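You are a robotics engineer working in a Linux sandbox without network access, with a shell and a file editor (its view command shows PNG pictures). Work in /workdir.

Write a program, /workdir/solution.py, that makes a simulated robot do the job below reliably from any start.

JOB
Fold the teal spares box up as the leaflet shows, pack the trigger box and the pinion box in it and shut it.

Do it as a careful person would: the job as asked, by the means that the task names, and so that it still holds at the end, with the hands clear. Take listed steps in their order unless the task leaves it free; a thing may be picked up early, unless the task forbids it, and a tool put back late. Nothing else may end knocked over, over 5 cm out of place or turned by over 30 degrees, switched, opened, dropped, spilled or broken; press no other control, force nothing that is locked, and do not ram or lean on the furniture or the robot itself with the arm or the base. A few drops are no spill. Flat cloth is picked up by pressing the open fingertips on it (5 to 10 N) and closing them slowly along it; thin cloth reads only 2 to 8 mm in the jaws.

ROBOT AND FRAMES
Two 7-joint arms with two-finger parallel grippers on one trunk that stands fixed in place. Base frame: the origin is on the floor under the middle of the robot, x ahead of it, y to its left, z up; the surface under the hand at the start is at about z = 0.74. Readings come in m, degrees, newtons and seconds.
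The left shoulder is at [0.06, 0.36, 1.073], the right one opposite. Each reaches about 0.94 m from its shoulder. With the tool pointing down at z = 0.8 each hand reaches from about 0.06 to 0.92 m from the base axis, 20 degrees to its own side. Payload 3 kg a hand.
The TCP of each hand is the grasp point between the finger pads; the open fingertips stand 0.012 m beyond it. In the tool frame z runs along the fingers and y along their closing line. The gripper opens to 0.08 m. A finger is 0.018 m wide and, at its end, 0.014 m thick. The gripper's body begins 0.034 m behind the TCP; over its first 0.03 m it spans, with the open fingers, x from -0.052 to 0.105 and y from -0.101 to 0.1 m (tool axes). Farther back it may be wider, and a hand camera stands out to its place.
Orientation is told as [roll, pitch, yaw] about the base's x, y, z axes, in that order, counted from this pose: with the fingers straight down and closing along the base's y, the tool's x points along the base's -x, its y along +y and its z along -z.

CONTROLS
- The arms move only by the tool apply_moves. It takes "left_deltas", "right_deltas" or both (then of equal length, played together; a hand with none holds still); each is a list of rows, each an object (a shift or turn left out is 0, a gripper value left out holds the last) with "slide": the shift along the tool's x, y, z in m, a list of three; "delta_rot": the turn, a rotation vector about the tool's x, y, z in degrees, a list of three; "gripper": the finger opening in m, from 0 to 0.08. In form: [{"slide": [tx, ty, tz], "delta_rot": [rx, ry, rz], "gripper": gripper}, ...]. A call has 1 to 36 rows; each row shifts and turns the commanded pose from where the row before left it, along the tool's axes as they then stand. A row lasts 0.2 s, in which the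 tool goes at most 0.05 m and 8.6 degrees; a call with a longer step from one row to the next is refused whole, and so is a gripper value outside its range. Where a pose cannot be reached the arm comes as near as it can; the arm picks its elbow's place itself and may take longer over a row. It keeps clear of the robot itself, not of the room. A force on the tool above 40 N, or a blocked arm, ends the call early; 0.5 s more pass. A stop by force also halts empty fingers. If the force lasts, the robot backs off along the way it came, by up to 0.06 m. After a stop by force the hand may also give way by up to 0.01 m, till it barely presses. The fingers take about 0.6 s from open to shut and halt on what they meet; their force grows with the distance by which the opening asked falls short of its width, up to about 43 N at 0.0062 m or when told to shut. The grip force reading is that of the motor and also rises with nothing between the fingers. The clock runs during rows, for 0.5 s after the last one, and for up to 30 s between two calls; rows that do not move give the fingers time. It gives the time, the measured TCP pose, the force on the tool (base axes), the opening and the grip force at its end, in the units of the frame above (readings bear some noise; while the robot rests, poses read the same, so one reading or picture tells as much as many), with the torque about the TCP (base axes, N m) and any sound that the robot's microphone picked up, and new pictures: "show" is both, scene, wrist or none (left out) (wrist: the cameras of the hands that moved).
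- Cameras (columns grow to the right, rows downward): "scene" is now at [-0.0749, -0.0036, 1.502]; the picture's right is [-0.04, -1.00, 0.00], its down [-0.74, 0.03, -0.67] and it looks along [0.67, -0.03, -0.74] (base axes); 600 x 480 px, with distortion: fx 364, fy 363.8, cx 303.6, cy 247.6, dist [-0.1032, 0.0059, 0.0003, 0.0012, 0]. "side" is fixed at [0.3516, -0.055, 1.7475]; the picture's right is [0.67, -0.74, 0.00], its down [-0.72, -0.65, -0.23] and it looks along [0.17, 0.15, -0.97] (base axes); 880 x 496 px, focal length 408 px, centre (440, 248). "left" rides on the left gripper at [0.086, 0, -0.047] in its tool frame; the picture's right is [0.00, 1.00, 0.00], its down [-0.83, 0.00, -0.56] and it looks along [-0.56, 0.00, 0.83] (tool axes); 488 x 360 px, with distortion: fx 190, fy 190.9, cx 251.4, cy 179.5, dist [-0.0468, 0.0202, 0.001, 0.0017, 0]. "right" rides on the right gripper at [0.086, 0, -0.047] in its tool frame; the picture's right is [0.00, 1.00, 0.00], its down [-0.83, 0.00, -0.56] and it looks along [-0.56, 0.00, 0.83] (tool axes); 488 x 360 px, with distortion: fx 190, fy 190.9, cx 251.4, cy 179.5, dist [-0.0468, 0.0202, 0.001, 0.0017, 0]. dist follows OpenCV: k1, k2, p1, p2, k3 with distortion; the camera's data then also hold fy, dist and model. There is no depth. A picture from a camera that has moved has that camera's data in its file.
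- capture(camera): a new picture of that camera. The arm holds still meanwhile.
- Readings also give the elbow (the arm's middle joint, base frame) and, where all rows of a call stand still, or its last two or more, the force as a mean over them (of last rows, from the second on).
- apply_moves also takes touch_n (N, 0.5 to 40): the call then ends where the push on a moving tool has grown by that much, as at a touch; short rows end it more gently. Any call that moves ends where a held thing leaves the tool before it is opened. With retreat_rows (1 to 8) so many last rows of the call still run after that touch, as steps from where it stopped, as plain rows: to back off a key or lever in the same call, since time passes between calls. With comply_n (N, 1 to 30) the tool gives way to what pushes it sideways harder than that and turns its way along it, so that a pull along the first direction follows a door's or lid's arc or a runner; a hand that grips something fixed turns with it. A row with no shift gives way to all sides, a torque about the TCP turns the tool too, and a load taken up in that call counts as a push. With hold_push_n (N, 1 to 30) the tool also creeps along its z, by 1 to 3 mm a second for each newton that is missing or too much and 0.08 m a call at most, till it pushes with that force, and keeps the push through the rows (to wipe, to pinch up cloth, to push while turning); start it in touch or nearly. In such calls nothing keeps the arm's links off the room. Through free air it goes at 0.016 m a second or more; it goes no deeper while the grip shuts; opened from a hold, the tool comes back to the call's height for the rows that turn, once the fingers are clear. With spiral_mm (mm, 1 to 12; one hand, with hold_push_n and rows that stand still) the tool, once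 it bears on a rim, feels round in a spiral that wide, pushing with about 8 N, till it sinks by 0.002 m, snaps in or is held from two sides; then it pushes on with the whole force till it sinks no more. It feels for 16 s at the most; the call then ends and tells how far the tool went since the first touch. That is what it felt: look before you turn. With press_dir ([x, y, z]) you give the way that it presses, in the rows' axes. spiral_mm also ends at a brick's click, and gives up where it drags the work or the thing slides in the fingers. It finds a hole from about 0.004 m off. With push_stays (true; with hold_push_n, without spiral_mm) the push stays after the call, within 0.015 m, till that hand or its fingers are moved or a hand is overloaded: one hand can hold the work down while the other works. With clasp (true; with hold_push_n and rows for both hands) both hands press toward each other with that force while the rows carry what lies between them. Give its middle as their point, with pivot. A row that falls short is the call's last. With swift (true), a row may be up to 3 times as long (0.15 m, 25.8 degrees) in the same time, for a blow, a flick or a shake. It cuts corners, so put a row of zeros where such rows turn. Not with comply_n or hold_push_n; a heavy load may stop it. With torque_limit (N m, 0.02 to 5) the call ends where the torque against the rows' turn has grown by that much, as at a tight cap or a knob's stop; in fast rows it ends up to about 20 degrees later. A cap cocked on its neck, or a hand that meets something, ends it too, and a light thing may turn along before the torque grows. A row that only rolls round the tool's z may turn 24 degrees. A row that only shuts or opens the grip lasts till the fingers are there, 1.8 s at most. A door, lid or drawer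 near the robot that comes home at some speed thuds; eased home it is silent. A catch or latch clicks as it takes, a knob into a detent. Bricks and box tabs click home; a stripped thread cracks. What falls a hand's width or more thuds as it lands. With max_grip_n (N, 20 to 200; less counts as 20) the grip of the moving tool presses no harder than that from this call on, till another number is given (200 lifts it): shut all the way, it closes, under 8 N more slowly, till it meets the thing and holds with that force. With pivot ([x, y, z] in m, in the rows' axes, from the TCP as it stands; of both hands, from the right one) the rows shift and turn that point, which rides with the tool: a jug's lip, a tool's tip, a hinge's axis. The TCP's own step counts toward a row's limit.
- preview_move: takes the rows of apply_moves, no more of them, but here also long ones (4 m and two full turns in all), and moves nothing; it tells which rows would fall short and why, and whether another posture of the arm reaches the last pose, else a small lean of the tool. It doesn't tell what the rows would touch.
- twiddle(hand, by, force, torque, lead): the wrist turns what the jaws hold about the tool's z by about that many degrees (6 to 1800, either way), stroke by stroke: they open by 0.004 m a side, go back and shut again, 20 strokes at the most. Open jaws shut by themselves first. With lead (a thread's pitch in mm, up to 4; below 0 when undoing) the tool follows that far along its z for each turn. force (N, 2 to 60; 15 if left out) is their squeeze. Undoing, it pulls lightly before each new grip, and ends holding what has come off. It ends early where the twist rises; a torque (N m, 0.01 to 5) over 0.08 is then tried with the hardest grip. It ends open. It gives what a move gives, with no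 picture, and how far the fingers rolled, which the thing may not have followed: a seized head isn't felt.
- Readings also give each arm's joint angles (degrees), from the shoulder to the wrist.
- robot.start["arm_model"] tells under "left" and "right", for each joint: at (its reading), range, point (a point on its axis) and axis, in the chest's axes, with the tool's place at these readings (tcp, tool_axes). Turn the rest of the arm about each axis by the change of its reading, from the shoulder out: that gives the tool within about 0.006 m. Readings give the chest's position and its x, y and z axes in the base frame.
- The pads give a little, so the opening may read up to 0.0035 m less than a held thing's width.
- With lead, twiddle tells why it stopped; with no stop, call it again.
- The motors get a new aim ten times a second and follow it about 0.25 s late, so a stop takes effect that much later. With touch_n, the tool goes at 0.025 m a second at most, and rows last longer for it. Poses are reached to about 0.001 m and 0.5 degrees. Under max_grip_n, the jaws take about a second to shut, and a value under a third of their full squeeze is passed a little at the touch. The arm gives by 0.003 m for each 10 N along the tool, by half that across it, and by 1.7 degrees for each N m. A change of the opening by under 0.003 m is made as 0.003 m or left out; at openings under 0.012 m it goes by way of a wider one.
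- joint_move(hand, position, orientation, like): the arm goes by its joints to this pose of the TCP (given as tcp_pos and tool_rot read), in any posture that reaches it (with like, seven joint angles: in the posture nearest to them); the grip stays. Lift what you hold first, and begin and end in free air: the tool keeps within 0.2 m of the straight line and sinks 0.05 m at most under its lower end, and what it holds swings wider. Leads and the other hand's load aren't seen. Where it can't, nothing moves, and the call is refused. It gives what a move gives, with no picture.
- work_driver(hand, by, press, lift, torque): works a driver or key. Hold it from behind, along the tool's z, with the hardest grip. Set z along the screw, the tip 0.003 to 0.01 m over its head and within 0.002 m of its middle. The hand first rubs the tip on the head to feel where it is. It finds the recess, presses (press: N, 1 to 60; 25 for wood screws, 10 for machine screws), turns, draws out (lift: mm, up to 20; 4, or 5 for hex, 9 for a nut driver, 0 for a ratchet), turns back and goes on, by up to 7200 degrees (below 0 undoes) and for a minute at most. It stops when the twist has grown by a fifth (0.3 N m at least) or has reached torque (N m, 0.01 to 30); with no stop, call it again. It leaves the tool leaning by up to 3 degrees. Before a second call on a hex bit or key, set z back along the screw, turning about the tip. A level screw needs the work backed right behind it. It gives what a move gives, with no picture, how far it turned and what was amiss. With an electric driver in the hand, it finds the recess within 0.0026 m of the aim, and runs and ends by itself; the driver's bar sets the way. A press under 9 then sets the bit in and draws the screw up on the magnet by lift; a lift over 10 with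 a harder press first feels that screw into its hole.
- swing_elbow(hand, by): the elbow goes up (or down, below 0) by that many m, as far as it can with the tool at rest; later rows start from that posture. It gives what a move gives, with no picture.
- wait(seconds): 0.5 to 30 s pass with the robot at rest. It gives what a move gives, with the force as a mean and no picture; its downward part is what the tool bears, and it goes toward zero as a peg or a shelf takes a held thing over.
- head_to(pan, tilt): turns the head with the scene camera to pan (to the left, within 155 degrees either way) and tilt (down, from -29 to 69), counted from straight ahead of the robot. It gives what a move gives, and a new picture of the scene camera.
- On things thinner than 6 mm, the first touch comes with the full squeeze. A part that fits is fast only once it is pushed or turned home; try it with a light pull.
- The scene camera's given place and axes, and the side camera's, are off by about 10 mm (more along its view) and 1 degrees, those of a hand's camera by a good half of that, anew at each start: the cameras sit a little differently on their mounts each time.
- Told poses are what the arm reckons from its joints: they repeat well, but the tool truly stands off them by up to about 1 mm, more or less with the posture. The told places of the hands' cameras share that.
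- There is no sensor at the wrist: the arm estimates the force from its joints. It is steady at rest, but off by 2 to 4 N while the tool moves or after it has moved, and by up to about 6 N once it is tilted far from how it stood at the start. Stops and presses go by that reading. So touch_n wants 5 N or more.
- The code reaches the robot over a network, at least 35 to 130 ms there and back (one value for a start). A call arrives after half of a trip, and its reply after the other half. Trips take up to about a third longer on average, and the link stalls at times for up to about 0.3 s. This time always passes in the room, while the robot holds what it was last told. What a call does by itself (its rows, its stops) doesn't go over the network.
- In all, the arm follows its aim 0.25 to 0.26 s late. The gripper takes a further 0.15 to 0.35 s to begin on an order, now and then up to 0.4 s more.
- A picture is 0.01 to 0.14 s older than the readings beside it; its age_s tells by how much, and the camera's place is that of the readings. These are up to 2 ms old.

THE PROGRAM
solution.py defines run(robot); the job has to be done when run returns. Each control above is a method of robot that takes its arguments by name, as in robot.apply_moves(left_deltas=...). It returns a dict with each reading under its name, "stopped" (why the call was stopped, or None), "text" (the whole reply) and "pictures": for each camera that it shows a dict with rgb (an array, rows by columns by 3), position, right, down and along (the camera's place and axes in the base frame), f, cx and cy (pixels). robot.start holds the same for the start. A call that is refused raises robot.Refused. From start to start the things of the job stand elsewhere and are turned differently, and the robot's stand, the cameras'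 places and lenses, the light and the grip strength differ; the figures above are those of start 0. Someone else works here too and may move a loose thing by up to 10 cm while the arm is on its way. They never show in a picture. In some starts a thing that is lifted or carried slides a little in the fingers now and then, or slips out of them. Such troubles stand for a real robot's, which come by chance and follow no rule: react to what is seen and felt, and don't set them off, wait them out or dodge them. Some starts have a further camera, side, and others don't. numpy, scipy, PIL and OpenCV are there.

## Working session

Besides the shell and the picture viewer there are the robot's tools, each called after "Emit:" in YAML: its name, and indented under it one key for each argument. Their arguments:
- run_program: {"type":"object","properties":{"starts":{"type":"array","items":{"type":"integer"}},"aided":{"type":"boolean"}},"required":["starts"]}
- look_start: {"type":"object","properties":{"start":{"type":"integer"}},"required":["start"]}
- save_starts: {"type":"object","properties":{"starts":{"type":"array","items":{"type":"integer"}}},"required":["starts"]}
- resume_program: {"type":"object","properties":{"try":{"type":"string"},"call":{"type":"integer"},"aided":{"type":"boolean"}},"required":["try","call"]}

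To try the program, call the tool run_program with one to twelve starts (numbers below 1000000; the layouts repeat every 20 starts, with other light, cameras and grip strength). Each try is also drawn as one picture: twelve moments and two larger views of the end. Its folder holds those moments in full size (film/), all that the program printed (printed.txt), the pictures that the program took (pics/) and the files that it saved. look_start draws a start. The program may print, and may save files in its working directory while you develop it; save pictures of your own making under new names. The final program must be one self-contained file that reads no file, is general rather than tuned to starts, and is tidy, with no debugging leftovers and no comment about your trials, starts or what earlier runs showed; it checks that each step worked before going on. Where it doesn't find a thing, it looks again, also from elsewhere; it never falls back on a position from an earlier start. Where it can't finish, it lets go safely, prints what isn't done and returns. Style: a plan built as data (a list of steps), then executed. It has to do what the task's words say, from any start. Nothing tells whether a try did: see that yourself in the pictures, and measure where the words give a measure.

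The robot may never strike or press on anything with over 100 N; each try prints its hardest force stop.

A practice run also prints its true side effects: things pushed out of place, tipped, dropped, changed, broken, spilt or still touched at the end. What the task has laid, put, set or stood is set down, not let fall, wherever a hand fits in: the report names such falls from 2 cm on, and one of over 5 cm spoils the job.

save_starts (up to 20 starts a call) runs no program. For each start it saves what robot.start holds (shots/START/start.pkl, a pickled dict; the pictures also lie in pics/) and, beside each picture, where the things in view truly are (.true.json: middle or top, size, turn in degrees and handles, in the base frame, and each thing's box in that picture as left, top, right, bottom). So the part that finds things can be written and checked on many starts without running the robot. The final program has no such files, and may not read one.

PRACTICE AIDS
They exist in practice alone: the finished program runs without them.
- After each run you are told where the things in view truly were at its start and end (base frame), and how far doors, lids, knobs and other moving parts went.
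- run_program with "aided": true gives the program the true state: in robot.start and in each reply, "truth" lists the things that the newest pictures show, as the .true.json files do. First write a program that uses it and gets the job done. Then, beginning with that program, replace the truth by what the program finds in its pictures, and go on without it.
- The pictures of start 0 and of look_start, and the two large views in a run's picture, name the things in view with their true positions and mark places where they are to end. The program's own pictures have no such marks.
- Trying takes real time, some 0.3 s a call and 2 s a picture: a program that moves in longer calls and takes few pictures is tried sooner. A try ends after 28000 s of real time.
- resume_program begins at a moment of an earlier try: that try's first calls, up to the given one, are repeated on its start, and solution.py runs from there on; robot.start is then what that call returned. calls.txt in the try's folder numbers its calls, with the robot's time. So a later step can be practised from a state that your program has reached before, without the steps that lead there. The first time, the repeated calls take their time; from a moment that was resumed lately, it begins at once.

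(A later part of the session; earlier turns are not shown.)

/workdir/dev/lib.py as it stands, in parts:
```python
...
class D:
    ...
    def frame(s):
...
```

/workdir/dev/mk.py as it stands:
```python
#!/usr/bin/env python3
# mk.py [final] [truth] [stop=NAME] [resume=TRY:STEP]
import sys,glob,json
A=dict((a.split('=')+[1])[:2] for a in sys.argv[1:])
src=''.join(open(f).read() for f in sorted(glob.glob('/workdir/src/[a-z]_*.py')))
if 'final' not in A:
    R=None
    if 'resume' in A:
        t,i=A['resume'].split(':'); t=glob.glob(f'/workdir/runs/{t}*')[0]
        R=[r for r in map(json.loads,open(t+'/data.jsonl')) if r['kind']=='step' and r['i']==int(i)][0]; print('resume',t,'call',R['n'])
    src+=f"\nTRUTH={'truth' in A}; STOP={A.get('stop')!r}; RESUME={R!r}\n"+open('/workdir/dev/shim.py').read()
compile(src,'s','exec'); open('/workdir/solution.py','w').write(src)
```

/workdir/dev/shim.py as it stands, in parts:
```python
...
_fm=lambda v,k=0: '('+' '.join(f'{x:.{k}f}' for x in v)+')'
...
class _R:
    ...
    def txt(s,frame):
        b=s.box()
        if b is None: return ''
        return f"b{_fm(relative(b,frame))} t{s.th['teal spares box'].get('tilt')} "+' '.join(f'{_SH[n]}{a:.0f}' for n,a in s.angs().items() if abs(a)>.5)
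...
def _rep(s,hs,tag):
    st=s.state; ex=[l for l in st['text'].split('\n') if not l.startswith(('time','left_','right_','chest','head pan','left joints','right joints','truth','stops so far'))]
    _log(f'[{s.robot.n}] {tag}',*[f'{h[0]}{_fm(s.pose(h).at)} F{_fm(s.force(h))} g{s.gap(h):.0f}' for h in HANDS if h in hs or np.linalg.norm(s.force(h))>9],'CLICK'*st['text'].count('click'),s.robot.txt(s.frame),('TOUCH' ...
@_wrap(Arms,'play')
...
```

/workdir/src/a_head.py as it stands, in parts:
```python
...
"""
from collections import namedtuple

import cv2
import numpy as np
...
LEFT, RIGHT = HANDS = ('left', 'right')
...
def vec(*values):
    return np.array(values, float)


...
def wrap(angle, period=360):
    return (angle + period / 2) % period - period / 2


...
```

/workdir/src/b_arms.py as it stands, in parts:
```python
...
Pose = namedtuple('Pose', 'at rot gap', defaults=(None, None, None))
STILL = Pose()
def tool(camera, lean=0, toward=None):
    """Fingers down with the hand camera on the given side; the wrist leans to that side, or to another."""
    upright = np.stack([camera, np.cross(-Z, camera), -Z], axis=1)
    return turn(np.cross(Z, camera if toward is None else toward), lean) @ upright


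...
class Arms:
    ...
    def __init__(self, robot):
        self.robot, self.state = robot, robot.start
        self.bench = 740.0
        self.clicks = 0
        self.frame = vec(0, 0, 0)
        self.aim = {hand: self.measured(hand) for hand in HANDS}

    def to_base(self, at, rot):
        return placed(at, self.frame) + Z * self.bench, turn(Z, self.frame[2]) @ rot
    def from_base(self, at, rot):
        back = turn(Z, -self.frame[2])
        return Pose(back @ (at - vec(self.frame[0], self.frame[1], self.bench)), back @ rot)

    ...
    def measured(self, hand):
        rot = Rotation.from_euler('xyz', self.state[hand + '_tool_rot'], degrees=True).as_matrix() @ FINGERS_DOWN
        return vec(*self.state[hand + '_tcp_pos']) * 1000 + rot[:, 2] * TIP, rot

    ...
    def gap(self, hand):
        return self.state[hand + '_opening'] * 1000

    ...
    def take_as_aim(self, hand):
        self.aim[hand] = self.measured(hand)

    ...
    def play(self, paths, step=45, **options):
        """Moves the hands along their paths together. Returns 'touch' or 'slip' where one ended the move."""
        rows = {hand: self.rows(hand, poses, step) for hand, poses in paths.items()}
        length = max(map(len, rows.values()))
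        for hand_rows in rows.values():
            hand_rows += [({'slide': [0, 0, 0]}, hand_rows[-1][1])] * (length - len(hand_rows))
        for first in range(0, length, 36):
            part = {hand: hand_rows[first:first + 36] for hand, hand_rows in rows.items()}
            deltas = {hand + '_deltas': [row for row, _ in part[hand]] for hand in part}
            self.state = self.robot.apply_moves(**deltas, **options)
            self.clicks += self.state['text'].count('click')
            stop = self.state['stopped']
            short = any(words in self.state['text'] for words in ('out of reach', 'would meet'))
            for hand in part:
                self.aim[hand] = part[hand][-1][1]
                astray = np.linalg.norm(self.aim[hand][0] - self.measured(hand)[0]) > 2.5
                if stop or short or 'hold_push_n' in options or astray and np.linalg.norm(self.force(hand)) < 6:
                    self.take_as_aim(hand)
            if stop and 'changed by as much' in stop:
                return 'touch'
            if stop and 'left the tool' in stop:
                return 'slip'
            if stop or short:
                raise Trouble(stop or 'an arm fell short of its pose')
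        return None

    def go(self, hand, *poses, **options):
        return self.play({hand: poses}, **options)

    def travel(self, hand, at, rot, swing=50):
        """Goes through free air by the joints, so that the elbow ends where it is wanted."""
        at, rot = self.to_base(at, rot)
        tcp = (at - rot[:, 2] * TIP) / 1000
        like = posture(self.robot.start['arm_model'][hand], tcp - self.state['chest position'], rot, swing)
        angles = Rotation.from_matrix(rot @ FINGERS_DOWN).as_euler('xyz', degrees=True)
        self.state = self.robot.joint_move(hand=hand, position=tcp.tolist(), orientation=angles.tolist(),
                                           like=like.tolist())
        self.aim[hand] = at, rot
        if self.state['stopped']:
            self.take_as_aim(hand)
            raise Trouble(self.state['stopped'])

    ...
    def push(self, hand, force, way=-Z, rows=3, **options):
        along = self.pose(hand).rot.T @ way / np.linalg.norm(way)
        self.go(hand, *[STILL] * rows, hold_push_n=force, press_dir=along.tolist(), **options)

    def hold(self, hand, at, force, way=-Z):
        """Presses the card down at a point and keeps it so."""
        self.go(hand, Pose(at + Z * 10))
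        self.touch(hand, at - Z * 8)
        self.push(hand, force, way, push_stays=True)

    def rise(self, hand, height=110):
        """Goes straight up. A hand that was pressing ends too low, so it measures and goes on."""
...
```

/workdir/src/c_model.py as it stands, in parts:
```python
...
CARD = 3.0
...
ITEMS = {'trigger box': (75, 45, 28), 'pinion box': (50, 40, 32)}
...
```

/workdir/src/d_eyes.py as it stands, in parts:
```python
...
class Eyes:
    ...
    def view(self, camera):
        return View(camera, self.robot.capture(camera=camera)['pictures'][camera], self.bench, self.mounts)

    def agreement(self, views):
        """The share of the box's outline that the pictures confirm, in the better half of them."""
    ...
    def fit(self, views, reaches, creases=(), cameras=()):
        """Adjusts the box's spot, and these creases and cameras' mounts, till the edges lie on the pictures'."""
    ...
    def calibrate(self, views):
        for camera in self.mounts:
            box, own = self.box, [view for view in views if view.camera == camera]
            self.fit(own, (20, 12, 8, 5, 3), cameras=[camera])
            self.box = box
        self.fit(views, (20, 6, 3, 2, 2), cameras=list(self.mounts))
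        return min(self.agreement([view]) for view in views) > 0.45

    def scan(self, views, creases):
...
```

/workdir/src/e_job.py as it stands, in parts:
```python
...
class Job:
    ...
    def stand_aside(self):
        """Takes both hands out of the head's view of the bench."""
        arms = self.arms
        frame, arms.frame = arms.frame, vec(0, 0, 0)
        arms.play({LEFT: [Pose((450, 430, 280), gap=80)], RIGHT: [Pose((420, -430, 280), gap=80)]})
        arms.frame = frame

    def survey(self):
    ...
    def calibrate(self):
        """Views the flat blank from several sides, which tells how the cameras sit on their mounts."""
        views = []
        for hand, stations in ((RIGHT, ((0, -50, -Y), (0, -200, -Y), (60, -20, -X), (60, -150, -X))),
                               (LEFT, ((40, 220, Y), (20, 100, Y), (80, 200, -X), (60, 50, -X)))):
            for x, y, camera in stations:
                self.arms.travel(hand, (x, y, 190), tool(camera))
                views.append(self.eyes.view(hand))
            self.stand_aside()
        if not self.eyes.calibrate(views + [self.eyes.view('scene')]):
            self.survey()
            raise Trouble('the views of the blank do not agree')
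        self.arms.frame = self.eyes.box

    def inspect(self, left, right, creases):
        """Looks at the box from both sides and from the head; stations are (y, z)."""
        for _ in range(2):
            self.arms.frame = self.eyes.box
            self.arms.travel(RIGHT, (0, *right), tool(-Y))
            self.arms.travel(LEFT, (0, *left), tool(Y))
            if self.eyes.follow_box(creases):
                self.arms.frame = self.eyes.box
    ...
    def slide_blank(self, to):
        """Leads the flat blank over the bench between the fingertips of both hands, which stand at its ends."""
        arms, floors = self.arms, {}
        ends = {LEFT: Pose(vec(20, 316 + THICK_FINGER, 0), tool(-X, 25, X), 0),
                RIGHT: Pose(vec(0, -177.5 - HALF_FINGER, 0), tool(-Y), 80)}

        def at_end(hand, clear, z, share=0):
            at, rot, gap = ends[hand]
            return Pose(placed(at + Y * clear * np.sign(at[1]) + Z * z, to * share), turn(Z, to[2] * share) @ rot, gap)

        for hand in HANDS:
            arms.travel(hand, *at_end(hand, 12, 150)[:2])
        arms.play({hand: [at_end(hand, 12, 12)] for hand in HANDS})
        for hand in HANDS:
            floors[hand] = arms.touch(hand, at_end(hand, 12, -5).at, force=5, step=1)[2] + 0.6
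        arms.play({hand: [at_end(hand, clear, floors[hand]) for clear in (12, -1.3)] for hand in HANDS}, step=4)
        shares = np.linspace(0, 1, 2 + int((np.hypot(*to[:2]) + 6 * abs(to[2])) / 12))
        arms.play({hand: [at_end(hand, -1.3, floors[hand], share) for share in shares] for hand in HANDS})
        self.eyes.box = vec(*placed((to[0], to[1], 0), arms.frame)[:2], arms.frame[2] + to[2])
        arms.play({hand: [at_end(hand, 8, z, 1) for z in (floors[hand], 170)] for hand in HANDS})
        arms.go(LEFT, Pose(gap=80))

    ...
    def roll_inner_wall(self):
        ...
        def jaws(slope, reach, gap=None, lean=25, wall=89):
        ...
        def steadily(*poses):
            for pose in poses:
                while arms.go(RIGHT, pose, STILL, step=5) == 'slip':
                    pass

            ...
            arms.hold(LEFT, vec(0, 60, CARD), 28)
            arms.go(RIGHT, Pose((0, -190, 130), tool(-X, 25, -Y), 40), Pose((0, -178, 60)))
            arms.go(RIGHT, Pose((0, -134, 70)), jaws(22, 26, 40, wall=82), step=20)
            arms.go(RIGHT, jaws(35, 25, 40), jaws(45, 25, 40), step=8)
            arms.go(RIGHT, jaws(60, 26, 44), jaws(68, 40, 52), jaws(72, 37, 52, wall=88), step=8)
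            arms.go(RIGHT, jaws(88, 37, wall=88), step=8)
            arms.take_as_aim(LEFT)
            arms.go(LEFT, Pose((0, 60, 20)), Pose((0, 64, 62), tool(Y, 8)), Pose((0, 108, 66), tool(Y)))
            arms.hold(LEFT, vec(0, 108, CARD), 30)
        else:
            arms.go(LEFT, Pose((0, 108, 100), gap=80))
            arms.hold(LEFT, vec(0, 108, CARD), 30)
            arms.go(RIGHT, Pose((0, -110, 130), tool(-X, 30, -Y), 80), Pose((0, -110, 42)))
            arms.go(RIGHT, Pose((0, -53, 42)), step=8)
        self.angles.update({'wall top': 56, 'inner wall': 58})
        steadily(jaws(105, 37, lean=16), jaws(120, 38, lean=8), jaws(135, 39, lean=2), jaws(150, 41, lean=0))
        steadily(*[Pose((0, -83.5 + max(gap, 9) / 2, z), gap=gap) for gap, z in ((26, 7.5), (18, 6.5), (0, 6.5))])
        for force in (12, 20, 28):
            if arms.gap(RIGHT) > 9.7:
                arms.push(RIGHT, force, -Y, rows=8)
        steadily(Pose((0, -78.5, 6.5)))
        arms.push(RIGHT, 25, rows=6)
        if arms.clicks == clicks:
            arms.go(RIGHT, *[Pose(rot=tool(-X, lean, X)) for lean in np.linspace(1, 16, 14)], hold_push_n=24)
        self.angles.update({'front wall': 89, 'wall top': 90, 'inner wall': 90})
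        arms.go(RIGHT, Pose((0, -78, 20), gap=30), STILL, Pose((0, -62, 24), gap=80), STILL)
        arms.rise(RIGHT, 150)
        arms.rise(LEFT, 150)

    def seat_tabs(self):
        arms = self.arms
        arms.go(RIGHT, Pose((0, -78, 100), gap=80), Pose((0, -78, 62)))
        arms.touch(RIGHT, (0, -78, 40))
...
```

```bash
cd /workdir; python3 - <<'E'
import re
def sub(f,a,b):
    s=open(f).read(); assert s.count(a)==1,(f,a,s.count(a)); open(f,'w').write(s.replace(a,b))
B='src/b_arms.py'; J='src/e_job.py'; D='src/d_eyes.py'
sub(B,"""        self.aim = {hand: self.measured(hand) for hand in HANDS}
""","""        self.aim = {hand: self.measured(hand) for hand in HANDS}
        self.unsure = set()    # hands whose aim the robot has changed by itself, at a stop or in a push
""")
sub(B,"""                astray = np.linalg.norm(self.aim[hand][0] - self.measured(hand)[0]) > 2.5
                if stop or short or 'hold_push_n' in options or astray and np.linalg.norm(self.force(hand)) < 6:
                    self.take_as_aim(hand)
""","""                if stop or short or 'hold_push_n' in options:
                    self.take_as_aim(hand)
                    self.unsure.add(hand)
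                elif hand in self.unsure and np.linalg.norm(self.force(hand)) < 6:
                    self.unsure.remove(hand)
                    if np.linalg.norm(self.aim[hand][0] - self.measured(hand)[0]) > 2.5:
                        self.take_as_aim(hand)
""")
sub(B,"""        self.aim[hand] = at, rot
        if self.state['stopped']:""","""        self.aim[hand] = at, rot
        self.unsure.discard(hand)
        if self.state['stopped']:""")
sub(J,"""        views = []
        for hand, stations in ((RIGHT, ((0, -50, -Y), (0, -200, -Y), (60, -20, -X), (60, -150, -X))),
                               (LEFT, ((40, 220, Y), (20, 100, Y), (80, 200, -X), (60, 50, -X)))):
            for x, y, camera in stations:
                self.arms.travel(hand, (x, y, 190), tool(camera))
                views.append(self.eyes.view(hand))
            self.stand_aside()
        if not self.eyes.calibrate(views + [self.eyes.view('scene')]):
            self.survey()
            raise""","""        self.survey()
        views = []
        for hand, stations in ((RIGHT, ((0, -50, -Y), (0, -200, -Y), (10, -150, -X), (10, -40, -X))),
                               (LEFT, ((40, 220, Y), (20, 100, Y), (80, 200, -X), (60, 50, -X)))):
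            for x, y, camera in stations:
                with suppress(self.robot.Refused):    # a station out of reach is left out
                    self.arms.travel(hand, (x, y, 190), tool(camera))
                    views.append(self.eyes.view(hand))
            self.stand_aside()
        if not self.eyes.calibrate(views + [self.eyes.view('scene')]):
            raise""")
sub('src/a_head.py',"from collections import namedtuple\n","from collections import namedtuple\nfrom contextlib import suppress\n")
sub(D,"""        for camera in self.mounts:
            box, own = self.box, [view for view in views if view.camera == camera]
            self.fit(own, (20, 12, 8, 5, 3), cameras=[camera])
            self.box = box
        self.fit(views, (20, 6, 3, 2, 2), cameras=list(self.mounts))
        return min(self.agreement([view]) for view in views) > 0.45
""","""        box = self.box
        if {view.camera for view in views} == set(self.mounts):
            for camera in self.mounts:
                self.fit([view for view in views if view.camera == camera], (20, 12, 8, 5, 3), cameras=[camera])
                self.box = box
            self.fit(views, (20, 6, 3, 2, 2), cameras=list(self.mounts))
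            if min(self.agreement([view]) for view in views) > 0.45:
                return True
        self.box = box
        self.mounts.update({camera: np.zeros(6) for camera in self.mounts})
        return False
""")
sub(J,"force=5, step=1)[2] + 0.6","force=5, step=1)[2] + 1")
sub(J,"""        steadily(jaws(105, 37, lean=16), jaws(120, 38, lean=8), jaws(135, 39, lean=2), jaws(150, 41, lean=0))
        steadily(*[Pose((0, -83.5 + max(gap, 9) / 2, z), gap=gap) for gap, z in ((26, 7.5), (18, 6.5), (0, 6.5))])
        for force in (12, 20, 28):
            if arms.gap(RIGHT) > 9.7:
                arms.push(RIGHT, force, -Y, rows=8)
        steadily(Pose((0, -78.5, 6.5)))
        arms.push(RIGHT, 25, rows=6)
        if arms.clicks == clicks:
            arms.go(RIGHT, *[Pose(rot=tool(-X, lean, X)) for lean in np.linspace(1, 16, 14)], hold_push_n=24)
        self.angles.update({'front wall': 89, 'wall top': 90, 'inner wall': 90})
        arms.go(RIGHT, Pose((0, -78, 20), gap=30), STILL, Pose((0, -62, 24), gap=80), STILL)
        arms.rise(RIGHT, 150)
""","""        steadily(jaws(105, 37, lean=16), jaws(120, 38, lean=8), jaws(135, 39, lean=2), jaws(150, 41, lean=0))
        try:
            steadily(*[Pose((0, -83.5 + max(gap, 9) / 2, z), gap=gap) for gap, z in ((26, 7.5), (18, 6.5), (0, 6.5))])
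            for force in (12, 18, 24):
                if arms.gap(RIGHT) > 9.7:
                    arms.push(RIGHT, force, -Y, rows=8)
            steadily(Pose((0, -78.5, 6.5)))
            arms.push(RIGHT, 22, rows=6)
            # Leaning sideways brings the palm down on the wall's top, which sends the tabs into their slots.
            for leans in np.split(np.arange(1, 17), 4):
                if arms.clicks < clicks + 2:
                    arms.go(RIGHT, *[Pose(rot=tool(-X, lean, X)) for lean in leans], hold_push_n=22)
            self.angles.update({'front wall': 89, 'wall top': 90, 'inner wall': 90})
        finally:
            arms.go(RIGHT, Pose((0, -78, 20), gap=30), STILL, Pose((0, -62, 24), gap=80), STILL)
        arms.rise(RIGHT, 150)
""")
s=open(J).read(); s=s.replace("arms.hold(LEFT, vec(0, 108, CARD), 30)","arms.hold(LEFT, vec(0, 108, CARD), 24)"); open(J,'w').write(s)
sub('dev/shim.py',"s.robot.txt(s.frame),(","s.robot.txt(s.frame) if not tag.startswith(('carry','approach')) else ' '.join(f\"{n[0]}{_fm(s.from_base(vec(*t['centre'])*1000,np.eye(3)).at)}y{wrap(t['yaw']-s.frame[2],180):.0f}t{t.get('tilt')}\" for n,t in s.robot.seen.items() if n in ITEMS),(")
E
python3 dev/mk.py
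```

```text
(no output)
```

Emit:
run_program:
  starts: [0,1,2,4,6,7]
  aided: true

```text
start 0: the program ran to its end; ended at 640 s after 363 calls; force stops 1, the hardest at 40 N; side effects: none; picture: runs/069_start0/film.png
truly, at the start (base frame, m): teal spares box middle [0.639, 0.081, 0.741], turned 34.0 degrees; trigger box middle [0.681, -0.219, 0.754], turned 104.0 degrees; teal spares box inside top [0.638, 0.083, 0.743], turned 34.0 degrees; pinion box middle [0.541, -0.186, 0.756], turned -83.0 degrees; teal spares box lid middle [0.526, 0.251, 0.741], turned to 0.0 degrees (shut 90.0, open 0.0); teal spares box back wall middle [0.581, 0.168, 0.741], turned to -0.0 degrees (shut 90.0, open 0.0); teal spares box right lid wing middle [0.611, 0.311, 0.741], turned to 0.0 degrees (shut 90.0, open 0.0); teal spares box right back ear middle [0.676, 0.231, 0.741], turned to 0.0 degrees (shut 90.0, open 0.0); teal spares box lid flap middle [0.474, 0.329, 0.741], turned to 0.0 degrees (shut 90.0, open 0.0); teal spares box left lid wing middle [0.438, 0.195, 0.741], turned to 0.0 degrees (shut 90.0, open 0.0); teal spares box left back ear middle [0.486, 0.105, 0.741], turned to 0.0 degrees (shut 90.0, open 0.0); teal spares box right side middle [0.734, 0.145, 0.741], turned to 0.0 degrees (shut 90.0, open 0.0); teal spares box left front ear middle [0.603, -0.071, 0.741], turned to -0.0 degrees (shut 90.0, open 0.0); teal spares box left side middle [0.544, 0.018, 0.741], turned to 0.0 degrees (shut 90.0, open 0.0); teal spares box inner wall middle [0.725, -0.048, 0.741], turned to 0.0 degrees (shut 90.0, open 0.0); teal spares box wall top middle [0.711, -0.027, 0.741], turned to -0.0 degrees (shut 90.0, open 0.0)
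truly, at the end (base frame, m): teal spares box middle [0.562, 0.076, 0.741], turned 9.0 degrees; trigger box middle [0.681, -0.219, 0.754], turned 104.0 degrees; teal spares box inside top [0.562, 0.078, 0.743], turned 9.0 degrees; pinion box middle [0.541, -0.186, 0.756], turned -83.0 degrees; teal spares box lid flap middle [0.516, 0.368, 0.774], turned to 0.6 degrees (shut 90.0, open 0.0); teal spares box left lid wing middle [0.427, 0.262, 0.758], turned to 0.4 degrees (shut 90.0, open 0.0); teal spares box lid middle [0.53, 0.276, 0.757], turned to 6.3 degrees (shut 90.0, open 0.0); teal spares box right lid wing middle [0.616, 0.289, 0.775], turned to 90.3 degrees (shut 90.0, open 0.0); red gasket middle [0.656, -0.541, 0.751], turned -81.0 degrees; teal spares box left back ear middle [0.484, 0.145, 0.764], turned to 85.1 degrees (shut 90.0, open 0.0); teal spares box back wall middle [0.546, 0.179, 0.743], turned to 3.6 degrees (shut 90.0, open 0.0); teal spares box right back ear middle [0.615, 0.169, 0.765], turned to 78.7 degrees (shut 90.0, open 0.0)
truly, parts that move: teal spares box lid turns from 90 (shut) to 0 (open) degrees: 0 at the start, -0.2 to 91.5 on the way, 6.3 at the end; teal spares box back wall turns from 90 (shut) to 0 (open) degrees: -0 at the start, -0.1 to 88.4 on the way, 3.6 at the end; teal spares box right lid wing turns from 90 (shut) to 0 (open) degrees: 0 at the start, 0 to 152.3 on the way, 90.3 at the end; teal spares box right back ear turns from 90 (shut) to 0 (open) degrees: 0 at the start, -27.9 to 138.1 on the way, 78.7 at the end; teal spares box lid flap turns from 90 (shut) to 0 (open) degrees: 0 at the start, 0 to 7.2 on the way, 0.6 at the end; teal spares box left lid wing turns from 90 (shut) to 0 (open) degrees: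 0 at the start, 0 to 0.4 on the way, 0.4 at the end; teal spares box left back ear turns from 90 (shut) to 0 (open) degrees: 0 at the start, -44.7 to 145.1 on the way, 85.1 at the end; teal spares box right side turns from 90 (shut) to 0 (open) degrees: 0 at the start, 0 to 146.5 on the way, 88.6 at the end
raise the back wall: stopped in row 8 (right hand): the force on the tool passed its limit at 40 N (the readings are from after the stop); the commanded pose is now the measured one
fold the near wing: an arm fell short of its pose
fold the near wing: an arm fell short of its pose
fold the near wing: an arm fell short of its pose
Could not fold the near wing: an arm fell short of its pose
Not done: fold the near wing, fold the flap, stand the lid up, pack the trigger box, pack the pinion box, shut the lid, press the lid level

start 1: the program ran to its end; ended at 629 s after 360 calls; force stops 2, the hardest at 40 N; side effects: none; picture: runs/069_start1/film.png
truly, at the start (base frame, m): teal spares box middle [0.552, 0.228, 0.741], turned 40.0 degrees; trigger box middle [0.606, -0.194, 0.754], turned 155.0 degrees; teal spares box inside top [0.551, 0.229, 0.743], turned 40.0 degrees; pinion box middle [0.668, -0.111, 0.756], turned -96.0 degrees; teal spares box left side middle [0.464, 0.155, 0.741], turned to 0.0 degrees (shut 90.0, open 0.0); teal spares box left back ear middle [0.398, 0.235, 0.741], turned to 0.0 degrees (shut 90.0, open 0.0); teal spares box left front ear middle [0.532, 0.073, 0.741], turned to -0.0 degrees (shut 90.0, open 0.0); teal spares box back wall middle [0.485, 0.308, 0.741], turned to -0.0 degrees (shut 90.0, open 0.0); teal spares box front wall middle [0.618, 0.148, 0.741], turned to -0.0 degrees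 (shut 90.0, open 0.0); teal spares box wall top middle [0.635, 0.128, 0.741], turned to -0.0 degrees (shut 90.0, open 0.0); teal spares box inner wall middle [0.651, 0.108, 0.741], turned to 0.0 degrees (shut 90.0, open 0.0); teal spares box left lid wing middle [0.34, 0.32, 0.741], turned to 0.0 degrees (shut 90.0, open 0.0); teal spares box right side middle [0.64, 0.301, 0.741], turned to 0.0 degrees (shut 90.0, open 0.0); teal spares box lid middle [0.422, 0.385, 0.741], turned to -0.0 degrees (shut 90.0, open 0.0); teal spares box right back ear middle [0.574, 0.38, 0.741], turned to 0.0 degrees (shut 90.0, open 0.0); teal spares box right front ear middle [0.708, 0.218, 0.741], turned to -0.0 degrees (shut 90.0, open 0.0)
truly, at the end (base frame, m): teal spares box middle [0.57, 0.087, 0.741], turned 9.0 degrees; trigger box middle [0.606, -0.194, 0.754], turned 155.0 degrees; teal spares box inside top [0.57, 0.089, 0.743], turned 9.0 degrees; pinion box middle [0.718, -0.26, 0.756], turned -171.0 degrees; teal spares box lid flap middle [0.526, 0.379, 0.772], turned to 0.5 degrees (shut 90.0, open 0.0); teal spares box left lid wing middle [0.437, 0.274, 0.757], turned to 0.4 degrees (shut 90.0, open 0.0); teal spares box lid middle [0.54, 0.287, 0.756], turned to 6.2 degrees (shut 90.0, open 0.0); teal spares box right lid wing middle [0.626, 0.3, 0.774], turned to 90.3 degrees (shut 90.0, open 0.0); red gasket middle [0.656, -0.441, 0.751], turned -81.0 degrees; teal spares box left back ear middle [0.493, 0.157, 0.764], turned to 84.7 degrees (shut 90.0, open 0.0); teal spares box back wall middle [0.555, 0.19, 0.743], turned to 3.2 degrees (shut 90.0, open 0.0); teal spares box right back ear middle [0.624, 0.179, 0.764], turned to 80.3 degrees (shut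 90.0, open 0.0); brass ring gear middle [0.679, -0.586, 0.745], turned -91.0 degrees; teal spares box left side middle [0.48, 0.074, 0.764], turned to 89.7 degrees (shut 90.0, open 0.0)
truly, parts that move: teal spares box left side turns from 90 (shut) to 0 (open) degrees: 0 at the start, 0 to 151.1 on the way, 89.7 at the end; teal spares box left back ear turns from 90 (shut) to 0 (open) degrees: 0 at the start, -46.5 to 146.3 on the way, 84.7 at the end; teal spares box left front ear turns from 90 (shut) to 0 (open) degrees: -0 at the start, -46.5 to 144.9 on the way, 89.6 at the end; teal spares box back wall turns from 90 (shut) to 0 (open) degrees: -0 at the start, -0.1 to 88 on the way, 3.2 at the end; teal spares box front wall turns from 90 (shut) to 0 (open) degrees: -0 at the start, -0.1 to 91 on the way, 89.4 at the end; teal spares box wall top turns from 90 (shut) to 0 (open) degrees: -0 at the start, -0 to 97.7 on the way, 83.1 at the end; teal spares box inner wall turns from 90 (shut) to 0 (open) degrees: 0 at the start, 0 to 107.8 on the way, 95.9 at the end; teal spares box left lid wing turns from 90 (shut) to 0 (open) degrees: 0 at the start, 0 to 0.4 on the way, 0.4 at the end
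roll the inner wall over: stopped in row 1 (left hand): the force on the tool passed its limit at 40 N (the readings are from after the stop); the commanded pose is now the measured one
fold the near wing: an arm fell short of its pose
fold the near wing: an arm fell short of its pose
The left hand could not rise freely: stopped in row 1 (left hand): the force on the tool passed its limit at 40 N (the readings are from after the stop); the commanded pose is now the measured one
The right hand could not rise freely: an arm fell short of its pose
fold the near wing: an arm fell short of its pose
Could not fold the near wing: an arm fell short of its pose
Not done: fold the near wing, fold the flap, stand the lid up, pack the trigger box, pack the pinion box, shut the lid, press the lid level

start 2: the program ran to its end; ended at 516 s after 303 calls; force stops 1, the hardest at 40 N; side effects: none; picture: runs/069_start2/film.png
truly, at the start (base frame, m): teal spares box middle [0.487, 0.17, 0.741], turned 28.0 degrees; trigger box middle [0.577, -0.062, 0.754], turned -75.0 degrees; teal spares box inside top [0.486, 0.171, 0.743], turned 28.0 degrees; pinion box middle [0.424, -0.129, 0.756], turned -20.0 degrees; teal spares box back wall middle [0.438, 0.262, 0.741], turned to -0.0 degrees (shut 90.0, open 0.0); teal spares box right side middle [0.588, 0.223, 0.741], turned to 0.0 degrees (shut 90.0, open 0.0); teal spares box left side middle [0.386, 0.116, 0.741], turned to 0.0 degrees (shut 90.0, open 0.0); teal spares box front wall middle [0.536, 0.078, 0.741], turned to -0.0 degrees (shut 90.0, open 0.0); teal spares box right back ear middle [0.539, 0.315, 0.741], turned to 0.0 degrees (shut 90.0, open 0.0); teal spares box left back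 ear middle [0.338, 0.208, 0.741], turned to 0.0 degrees (shut 90.0, open 0.0); teal spares box wall top middle [0.548, 0.055, 0.741], turned to -0.0 degrees (shut 90.0, open 0.0); teal spares box right front ear middle [0.638, 0.129, 0.741], turned to -0.0 degrees (shut 90.0, open 0.0); teal spares box lid middle [0.392, 0.349, 0.741], turned to 0.0 degrees (shut 90.0, open 0.0); teal spares box left front ear middle [0.436, 0.022, 0.741], turned to -0.0 degrees (shut 90.0, open 0.0); teal spares box inner wall middle [0.56, 0.032, 0.741], turned to 0.0 degrees (shut 90.0, open 0.0); teal spares box right lid wing middle [0.482, 0.401, 0.741], turned to 0.0 degrees (shut 90.0, open 0.0)
truly, at the end (base frame, m): teal spares box middle [0.515, 0.029, 0.741], turned 8.0 degrees; trigger box middle [0.596, -0.186, 0.754], turned -172.0 degrees; teal spares box inside top [0.515, 0.03, 0.743], turned 8.0 degrees; pinion box middle [0.423, -0.21, 0.756], turned 8.0 degrees; teal spares box lid flap middle [0.486, 0.241, 0.897], turned to 1.1 degrees (shut 90.0, open 0.0); teal spares box lid middle [0.493, 0.193, 0.816], turned to 46.3 degrees (shut 90.0, open 0.0); red gasket middle [0.556, -0.541, 0.751], turned -81.0 degrees; teal spares box left lid wing middle [0.389, 0.18, 0.819], turned to 0.1 degrees (shut 90.0, open 0.0); teal spares box right lid wing middle [0.596, 0.208, 0.819], turned to 0.0 degrees (shut 90.0, open 0.0); teal spacer ring middle [0.709, -0.518, 0.744], turned -87.0 degrees; brass ring gear middle [0.579, -0.686, 0.745], turned -91.0 degrees; teal spares box back wall middle [0.501, 0.131, 0.746], turned to 12.2 degrees (shut 90.0, open 0.0); teal spares box left back ear middle [0.439, 0.099, 0.764], turned to 85.4 degrees (shut 90.0, open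 0.0); teal spares box right back ear middle [0.57, 0.119, 0.764], turned to 80.9 degrees (shut 90.0, open 0.0); box leaflet middle [0.795, 0.222, 0.873], turned -79.0 degrees
truly, parts that move: teal spares box back wall turns from 90 (shut) to 0 (open) degrees: -0 at the start, -0.1 to 16.9 on the way, 12.2 at the end; teal spares box right side turns from 90 (shut) to 0 (open) degrees: 0 at the start, 0 to 146.6 on the way, 88.9 at the end; teal spares box left side turns from 90 (shut) to 0 (open) degrees: 0 at the start, 0 to 149.3 on the way, 90.1 at the end; teal spares box front wall turns from 90 (shut) to 0 (open) degrees: -0 at the start, -0.1 to 91.2 on the way, 89.4 at the end; teal spares box right back ear turns from 90 (shut) to 0 (open) degrees: 0 at the start, -27.9 to 139 on the way, 80.9 at the end; teal spares box left back ear turns from 90 (shut) to 0 (open) degrees: 0 at the start, -39.4 to 146.2 on the way, 85.4 at the end; teal spares box wall top turns from 90 (shut) to 0 (open) degrees: -0 at the start, -0 to 98.3 on the way, 85.9 at the end; teal spares box right front ear turns from 90 (shut) to 0 (open) degrees: -0 at the start, -27.9 to 140.8 on the way, 89.6 at the end
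make room: the trigger box is not in the jaws
raise the back wall: stopped in row 6 (right hand): the force on the tool passed its limit at 40 N (the readings are from after the stop); the commanded pose is now the measured one
Could not raise the back wall: the box does not look as it should
Not done: raise the back wall, lay the lid back, fold the far wing, fold the near wing, fold the flap, stand the lid up, pack the trigger box, pack the pinion box, shut the lid, press the lid level

start 4: the program ran to its end; ended at 810 s after 475 calls; force stops 0; side effects: none; picture: runs/069_start4/film.png
truly, at the start (base frame, m): teal spares box middle [0.438, 0.151, 0.741], turned -6.0 degrees; trigger box middle [0.652, -0.145, 0.754], turned 145.0 degrees; teal spares box inside top [0.438, 0.153, 0.743], turned -6.0 degrees; pinion box middle [0.555, -0.101, 0.756], turned 27.0 degrees; teal spares box back wall middle [0.449, 0.255, 0.741], turned to -0.0 degrees (shut 90.0, open 0.0); teal spares box lid middle [0.46, 0.353, 0.741], turned to 0.0 degrees (shut 90.0, open 0.0); teal spares box right back ear middle [0.562, 0.242, 0.741], turned to 0.0 degrees (shut 90.0, open 0.0); teal spares box right lid wing middle [0.564, 0.345, 0.741], turned to 0.0 degrees (shut 90.0, open 0.0); teal spares box left back ear middle [0.336, 0.267, 0.741], turned to 0.0 degrees (shut 90.0, open 0.0); teal spares box left lid wing middle [0.357, 0.368, 0.741], turned to 0.0 degrees (shut 90.0, open 0.0); teal spares box right side middle [0.551, 0.139, 0.741], turned to 0.0 degrees (shut 90.0, open 0.0); teal spares box lid flap middle [0.47, 0.447, 0.741], turned to 0.0 degrees (shut 90.0, open 0.0); teal spares box left side middle [0.324, 0.164,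 0.741], turned to 0.0 degrees (shut 90.0, open 0.0); teal spares box front wall middle [0.426, 0.047, 0.741], turned to -0.0 degrees (shut 90.0, open 0.0); box leaflet middle [0.773, 0.304, 0.873], turned -70.0 degrees; teal spares box right front ear middle [0.539, 0.032, 0.741], turned to -0.0 degrees (shut 90.0, open 0.0)
truly, at the end (base frame, m): teal spares box middle [0.498, 0.082, 0.741], turned 9.0 degrees; trigger box middle [0.528, 0.108, 0.757], turned -80.0 degrees; teal spares box inside top [0.497, 0.084, 0.743], turned 9.0 degrees; pinion box middle [0.471, 0.046, 0.759], turned 99.0 degrees; red gasket middle [0.556, -0.541, 0.751], turned -81.0 degrees; teal spares box back wall middle [0.484, 0.164, 0.764], turned to 87.2 degrees (shut 90.0, open 0.0); teal spares box right back ear middle [0.55, 0.17, 0.764], turned to 89.3 degrees (shut 90.0, open 0.0); teal spares box left back ear middle [0.419, 0.149, 0.764], turned to 89.3 degrees (shut 90.0, open 0.0); box leaflet middle [0.773, 0.304, 0.873], turned -70.0 degrees; teal spacer ring middle [0.71, -0.517, 0.744], turned -87.0 degrees; brass ring gear middle [0.579, -0.686, 0.745], turned -91.0 degrees; teal spares box lid middle [0.496, 0.089, 0.787], turned to 92.7 degrees (shut 90.0, open 0.0); teal spares box right lid wing middle [0.583, 0.1, 0.769], turned to 89.9 degrees (shut 90.0, open 0.0); teal spares box left lid wing middle [0.411, 0.072, 0.769], turned to 89.7 degrees (shut 90.0, open 0.0); teal spares box right side middle [0.588, 0.097, 0.764], turned to 89.2 degrees (shut 90.0, open 0.0)
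truly, parts that move: teal spares box back wall turns from 90 (shut) to 0 (open) degrees: -0 at the start, -0.1 to 90.6 on the way, 87.2 at the end; teal spares box lid turns from 90 (shut) to 0 (open) degrees: 0 at the start, -0.2 to 92.9 on the way, 92.7 at the end; teal spares box right back ear turns from 90 (shut) to 0 (open) degrees: 0 at the start, -32 to 142.7 on the way, 89.3 at the end; teal spares box right lid wing turns from 90 (shut) to 0 (open) degrees: 0 at the start, 0 to 152.4 on the way, 89.9 at the end; teal spares box left back ear turns from 90 (shut) to 0 (open) degrees: 0 at the start, -42.4 to 143.9 on the way, 89.3 at the end; teal spares box left lid wing turns from 90 (shut) to 0 (open) degrees: 0 at the start, 0 to 152.4 on the way, 89.7 at the end; teal spares box right side turns from 90 (shut) to 0 (open) degrees: 0 at the start, 0 to 147.6 on the way, 89.2 at the end; teal spares box lid flap turns from 90 (shut) to 0 (open) degrees: 0 at the start, -0.1 to 110 on the way, 86.6 at the end
The spares box is folded, packed and shut.

start 6: the program ran to its end; ended at 702 s after 422 calls; force stops 0; side effects: none; picture: runs/069_start6/film.png
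truly, at the start (base frame, m): teal spares box middle [0.479, 0.028, 0.741], turned 12.0 degrees; trigger box middle [0.502, -0.266, 0.754], turned 10.0 degrees; teal spares box inside top [0.479, 0.03, 0.743], turned 12.0 degrees; pinion box middle [0.54, -0.185, 0.756], turned 118.0 degrees; box leaflet middle [0.797, 0.071, 0.873], turned -63.0 degrees; teal spares box inner wall middle [0.511, -0.124, 0.741], turned to 0.0 degrees (shut 90.0, open 0.0); teal spares box right back ear middle [0.569, 0.153, 0.741], turned to 0.0 degrees (shut 90.0, open 0.0); teal spares box right side middle [0.591, 0.051, 0.741], turned to 0.0 degrees (shut 90.0, open 0.0); teal spares box wall top middle [0.506, -0.099, 0.741], turned to -0.0 degrees (shut 90.0, open 0.0); teal spares box right lid wing middle [0.539, 0.251, 0.741], turned to 0.0 degrees (shut 90.0, open 0.0); teal spares box front wall middle [0.5, -0.074, 0.741], turned to -0.0 degrees (shut 90.0, open 0.0); red gasket middle [0.556, -0.591, 0.751], turned -81.0 degrees; teal spares box right front ear middle [0.612, -0.053, 0.741], turned to -0.0 degrees (shut 90.0, open 0.0); teal spares box back wall middle [0.458, 0.13, 0.741], turned to -0.0 degrees (shut 90.0, open 0.0); teal spares box left front ear middle [0.389, -0.1, 0.741], turned to -0.0 degrees (shut 90.0, open 0.0); teal spacer ring middle [0.71, -0.567, 0.744], turned -87.0 degrees
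truly, at the end (base frame, m): teal spares box middle [0.461, 0.07, 0.741], turned 11.0 degrees; trigger box middle [0.491, 0.097, 0.757], turned 101.0 degrees; teal spares box inside top [0.461, 0.071, 0.743], turned 11.0 degrees; pinion box middle [0.436, 0.033, 0.759], turned 101.0 degrees; red gasket middle [0.556, -0.591, 0.751], turned -81.0 degrees; teal spares box right back ear middle [0.512, 0.159, 0.764], turned to 89.3 degrees (shut 90.0, open 0.0); teal spares box back wall middle [0.446, 0.151, 0.764], turned to 87.2 degrees (shut 90.0, open 0.0); teal spares box left back ear middle [0.381, 0.134, 0.764], turned to 89.3 degrees (shut 90.0, open 0.0); teal spacer ring middle [0.71, -0.567, 0.744], turned -87.0 degrees; teal spares box lid middle [0.46, 0.077, 0.786], turned to 93.2 degrees (shut 90.0, open 0.0); teal spares box right lid wing middle [0.546, 0.09, 0.769], turned to 89.8 degrees (shut 90.0, open 0.0); brass ring gear middle [0.579, -0.736, 0.745], turned -91.0 degrees; teal spares box right side middle [0.551, 0.086, 0.764], turned to 89.2 degrees (shut 90.0, open 0.0)
truly, parts that move: teal spares box inner wall turns from 90 (shut) to 0 (open) degrees: 0 at the start, 0 to 109.8 on the way, 91.2 at the end; teal spares box right back ear turns from 90 (shut) to 0 (open) degrees: 0 at the start, -27.9 to 141.6 on the way, 89.3 at the end; teal spares box right side turns from 90 (shut) to 0 (open) degrees: 0 at the start, 0 to 146.6 on the way, 89.2 at the end; teal spares box wall top turns from 90 (shut) to 0 (open) degrees: -0 at the start, -0 to 97.1 on the way, 87.9 at the end; teal spares box right lid wing turns from 90 (shut) to 0 (open) degrees: 0 at the start, 0 to 152.3 on the way, 89.8 at the end; teal spares box front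 wall turns from 90 (shut) to 0 (open) degrees: -0 at the start, -0.1 to 91.9 on the way, 89.3 at the end; teal spares box right front ear turns from 90 (shut) to 0 (open) degrees: -0 at the start, -27.9 to 139.9 on the way, 89.6 at the end; teal spares box back wall turns from 90 (shut) to 0 (open) degrees: -0 at the start, -0.1 to 90.6 on the way, 87.2 at the end
The spares box is folded, packed and shut.

start 7: the program ran to its end; ended at 764 s after 460 calls; force stops 1, the hardest at 40 N; side effects: none; picture: runs/069_start7/film.png
truly, at the start (base frame, m): teal spares box middle [0.457, 0.115, 0.741], turned 20.0 degrees; trigger box middle [0.722, -0.102, 0.754], turned -140.0 degrees; teal spares box inside top [0.456, 0.117, 0.743], turned 20.0 degrees; pinion box middle [0.513, -0.166, 0.756], turned -108.0 degrees; box leaflet middle [0.776, 0.205, 0.873], turned -68.0 degrees; teal spares box right back ear middle [0.528, 0.252, 0.741], turned to 0.0 degrees (shut 90.0, open 0.0); teal spares box right lid wing middle [0.484, 0.345, 0.741], turned to 0.0 degrees (shut 90.0, open 0.0); teal spares box right side middle [0.564, 0.155, 0.741], turned to 0.0 degrees (shut 90.0, open 0.0); teal spares box inner wall middle [0.511, -0.031, 0.741], turned to 0.0 degrees (shut 90.0, open 0.0); teal spares box back wall middle [0.421, 0.213, 0.741], turned to -0.0 degrees (shut 90.0, open 0.0); teal spares box lid middle [0.387, 0.306, 0.741], turned to 0.0 degrees (shut 90.0, open 0.0); teal spares box wall top middle [0.502, -0.007, 0.741], turned to -0.0 degrees (shut 90.0, open 0.0); teal spares box left front ear middle [0.387, -0.025, 0.741], turned to -0.0 degrees (shut 90.0, open 0.0); teal spares box front wall middle [0.493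, 0.017, 0.741], turned to -0.0 degrees (shut 90.0, open 0.0); teal spares box lid flap middle [0.354, 0.394, 0.741], turned to 0.0 degrees (shut 90.0, open 0.0); teal spares box right front ear middle [0.601, 0.054, 0.741], turned to -0.0 degrees (shut 90.0, open 0.0)
truly, at the end (base frame, m): teal spares box middle [0.499, 0.082, 0.741], turned 16.0 degrees; trigger box middle [0.526, 0.11, 0.757], turned -74.0 degrees; teal spares box inside top [0.499, 0.083, 0.743], turned 16.0 degrees; pinion box middle [0.476, 0.044, 0.759], turned -74.0 degrees; red gasket middle [0.556, -0.541, 0.751], turned -81.0 degrees; teal spares box back wall middle [0.477, 0.161, 0.764], turned to 87.3 degrees (shut 90.0, open 0.0); teal spares box right back ear middle [0.542, 0.175, 0.764], turned to 89.3 degrees (shut 90.0, open 0.0); teal spares box left back ear middle [0.414, 0.139, 0.764], turned to 89.4 degrees (shut 90.0, open 0.0); teal spacer ring middle [0.709, -0.518, 0.744], turned -87.0 degrees; brass ring gear middle [0.579, -0.686, 0.745], turned -91.0 degrees; teal spares box lid middle [0.497, 0.088, 0.786], turned to 93.1 degrees (shut 90.0, open 0.0); teal spares box right lid wing middle [0.582, 0.11, 0.769], turned to 89.8 degrees (shut 90.0, open 0.0); teal spares box right side middle [0.588, 0.107, 0.764], turned to 89.2 degrees (shut 90.0, open 0.0); box leaflet middle [0.776, 0.205, 0.873], turned -68.0 degrees
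truly, parts that move: teal spares box right back ear turns from 90 (shut) to 0 (open) degrees: 0 at the start, -30.8 to 141.1 on the way, 89.3 at the end; teal spares box right lid wing turns from 90 (shut) to 0 (open) degrees: 0 at the start, 0 to 152.5 on the way, 89.8 at the end; teal spares box right side turns from 90 (shut) to 0 (open) degrees: 0 at the start, 0 to 147.3 on the way, 89.2 at the end; teal spares box inner wall turns from 90 (shut) to 0 (open) degrees: 0 at the start, 0 to 106 on the way, 95.1 at the end; teal spares box back wall turns from 90 (shut) to 0 (open) degrees: -0 at the start, -0.1 to 90.5 on the way, 87.3 at the end; teal spares box lid turns from 90 (shut) to 0 (open) degrees: 0 at the start, -0.2 to 93.1 on the way, 93.1 at the end; teal spares box wall top turns from 90 (shut) to 0 (open) degrees: -0 at the start, -0 to 98 on the way, 85.4 at the end; teal spares box left front ear turns from 90 (shut) to 0 (open) degrees: -0 at the start, -42.5 to 144.7 on the way, 89.6 at the end
fold the flap: stopped in row 9 (left hand): the force on the tool passed its limit at 40 N (the readings are from after the stop); the commanded pose is now the measured one
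The spares box is folded, packed and shut.
```

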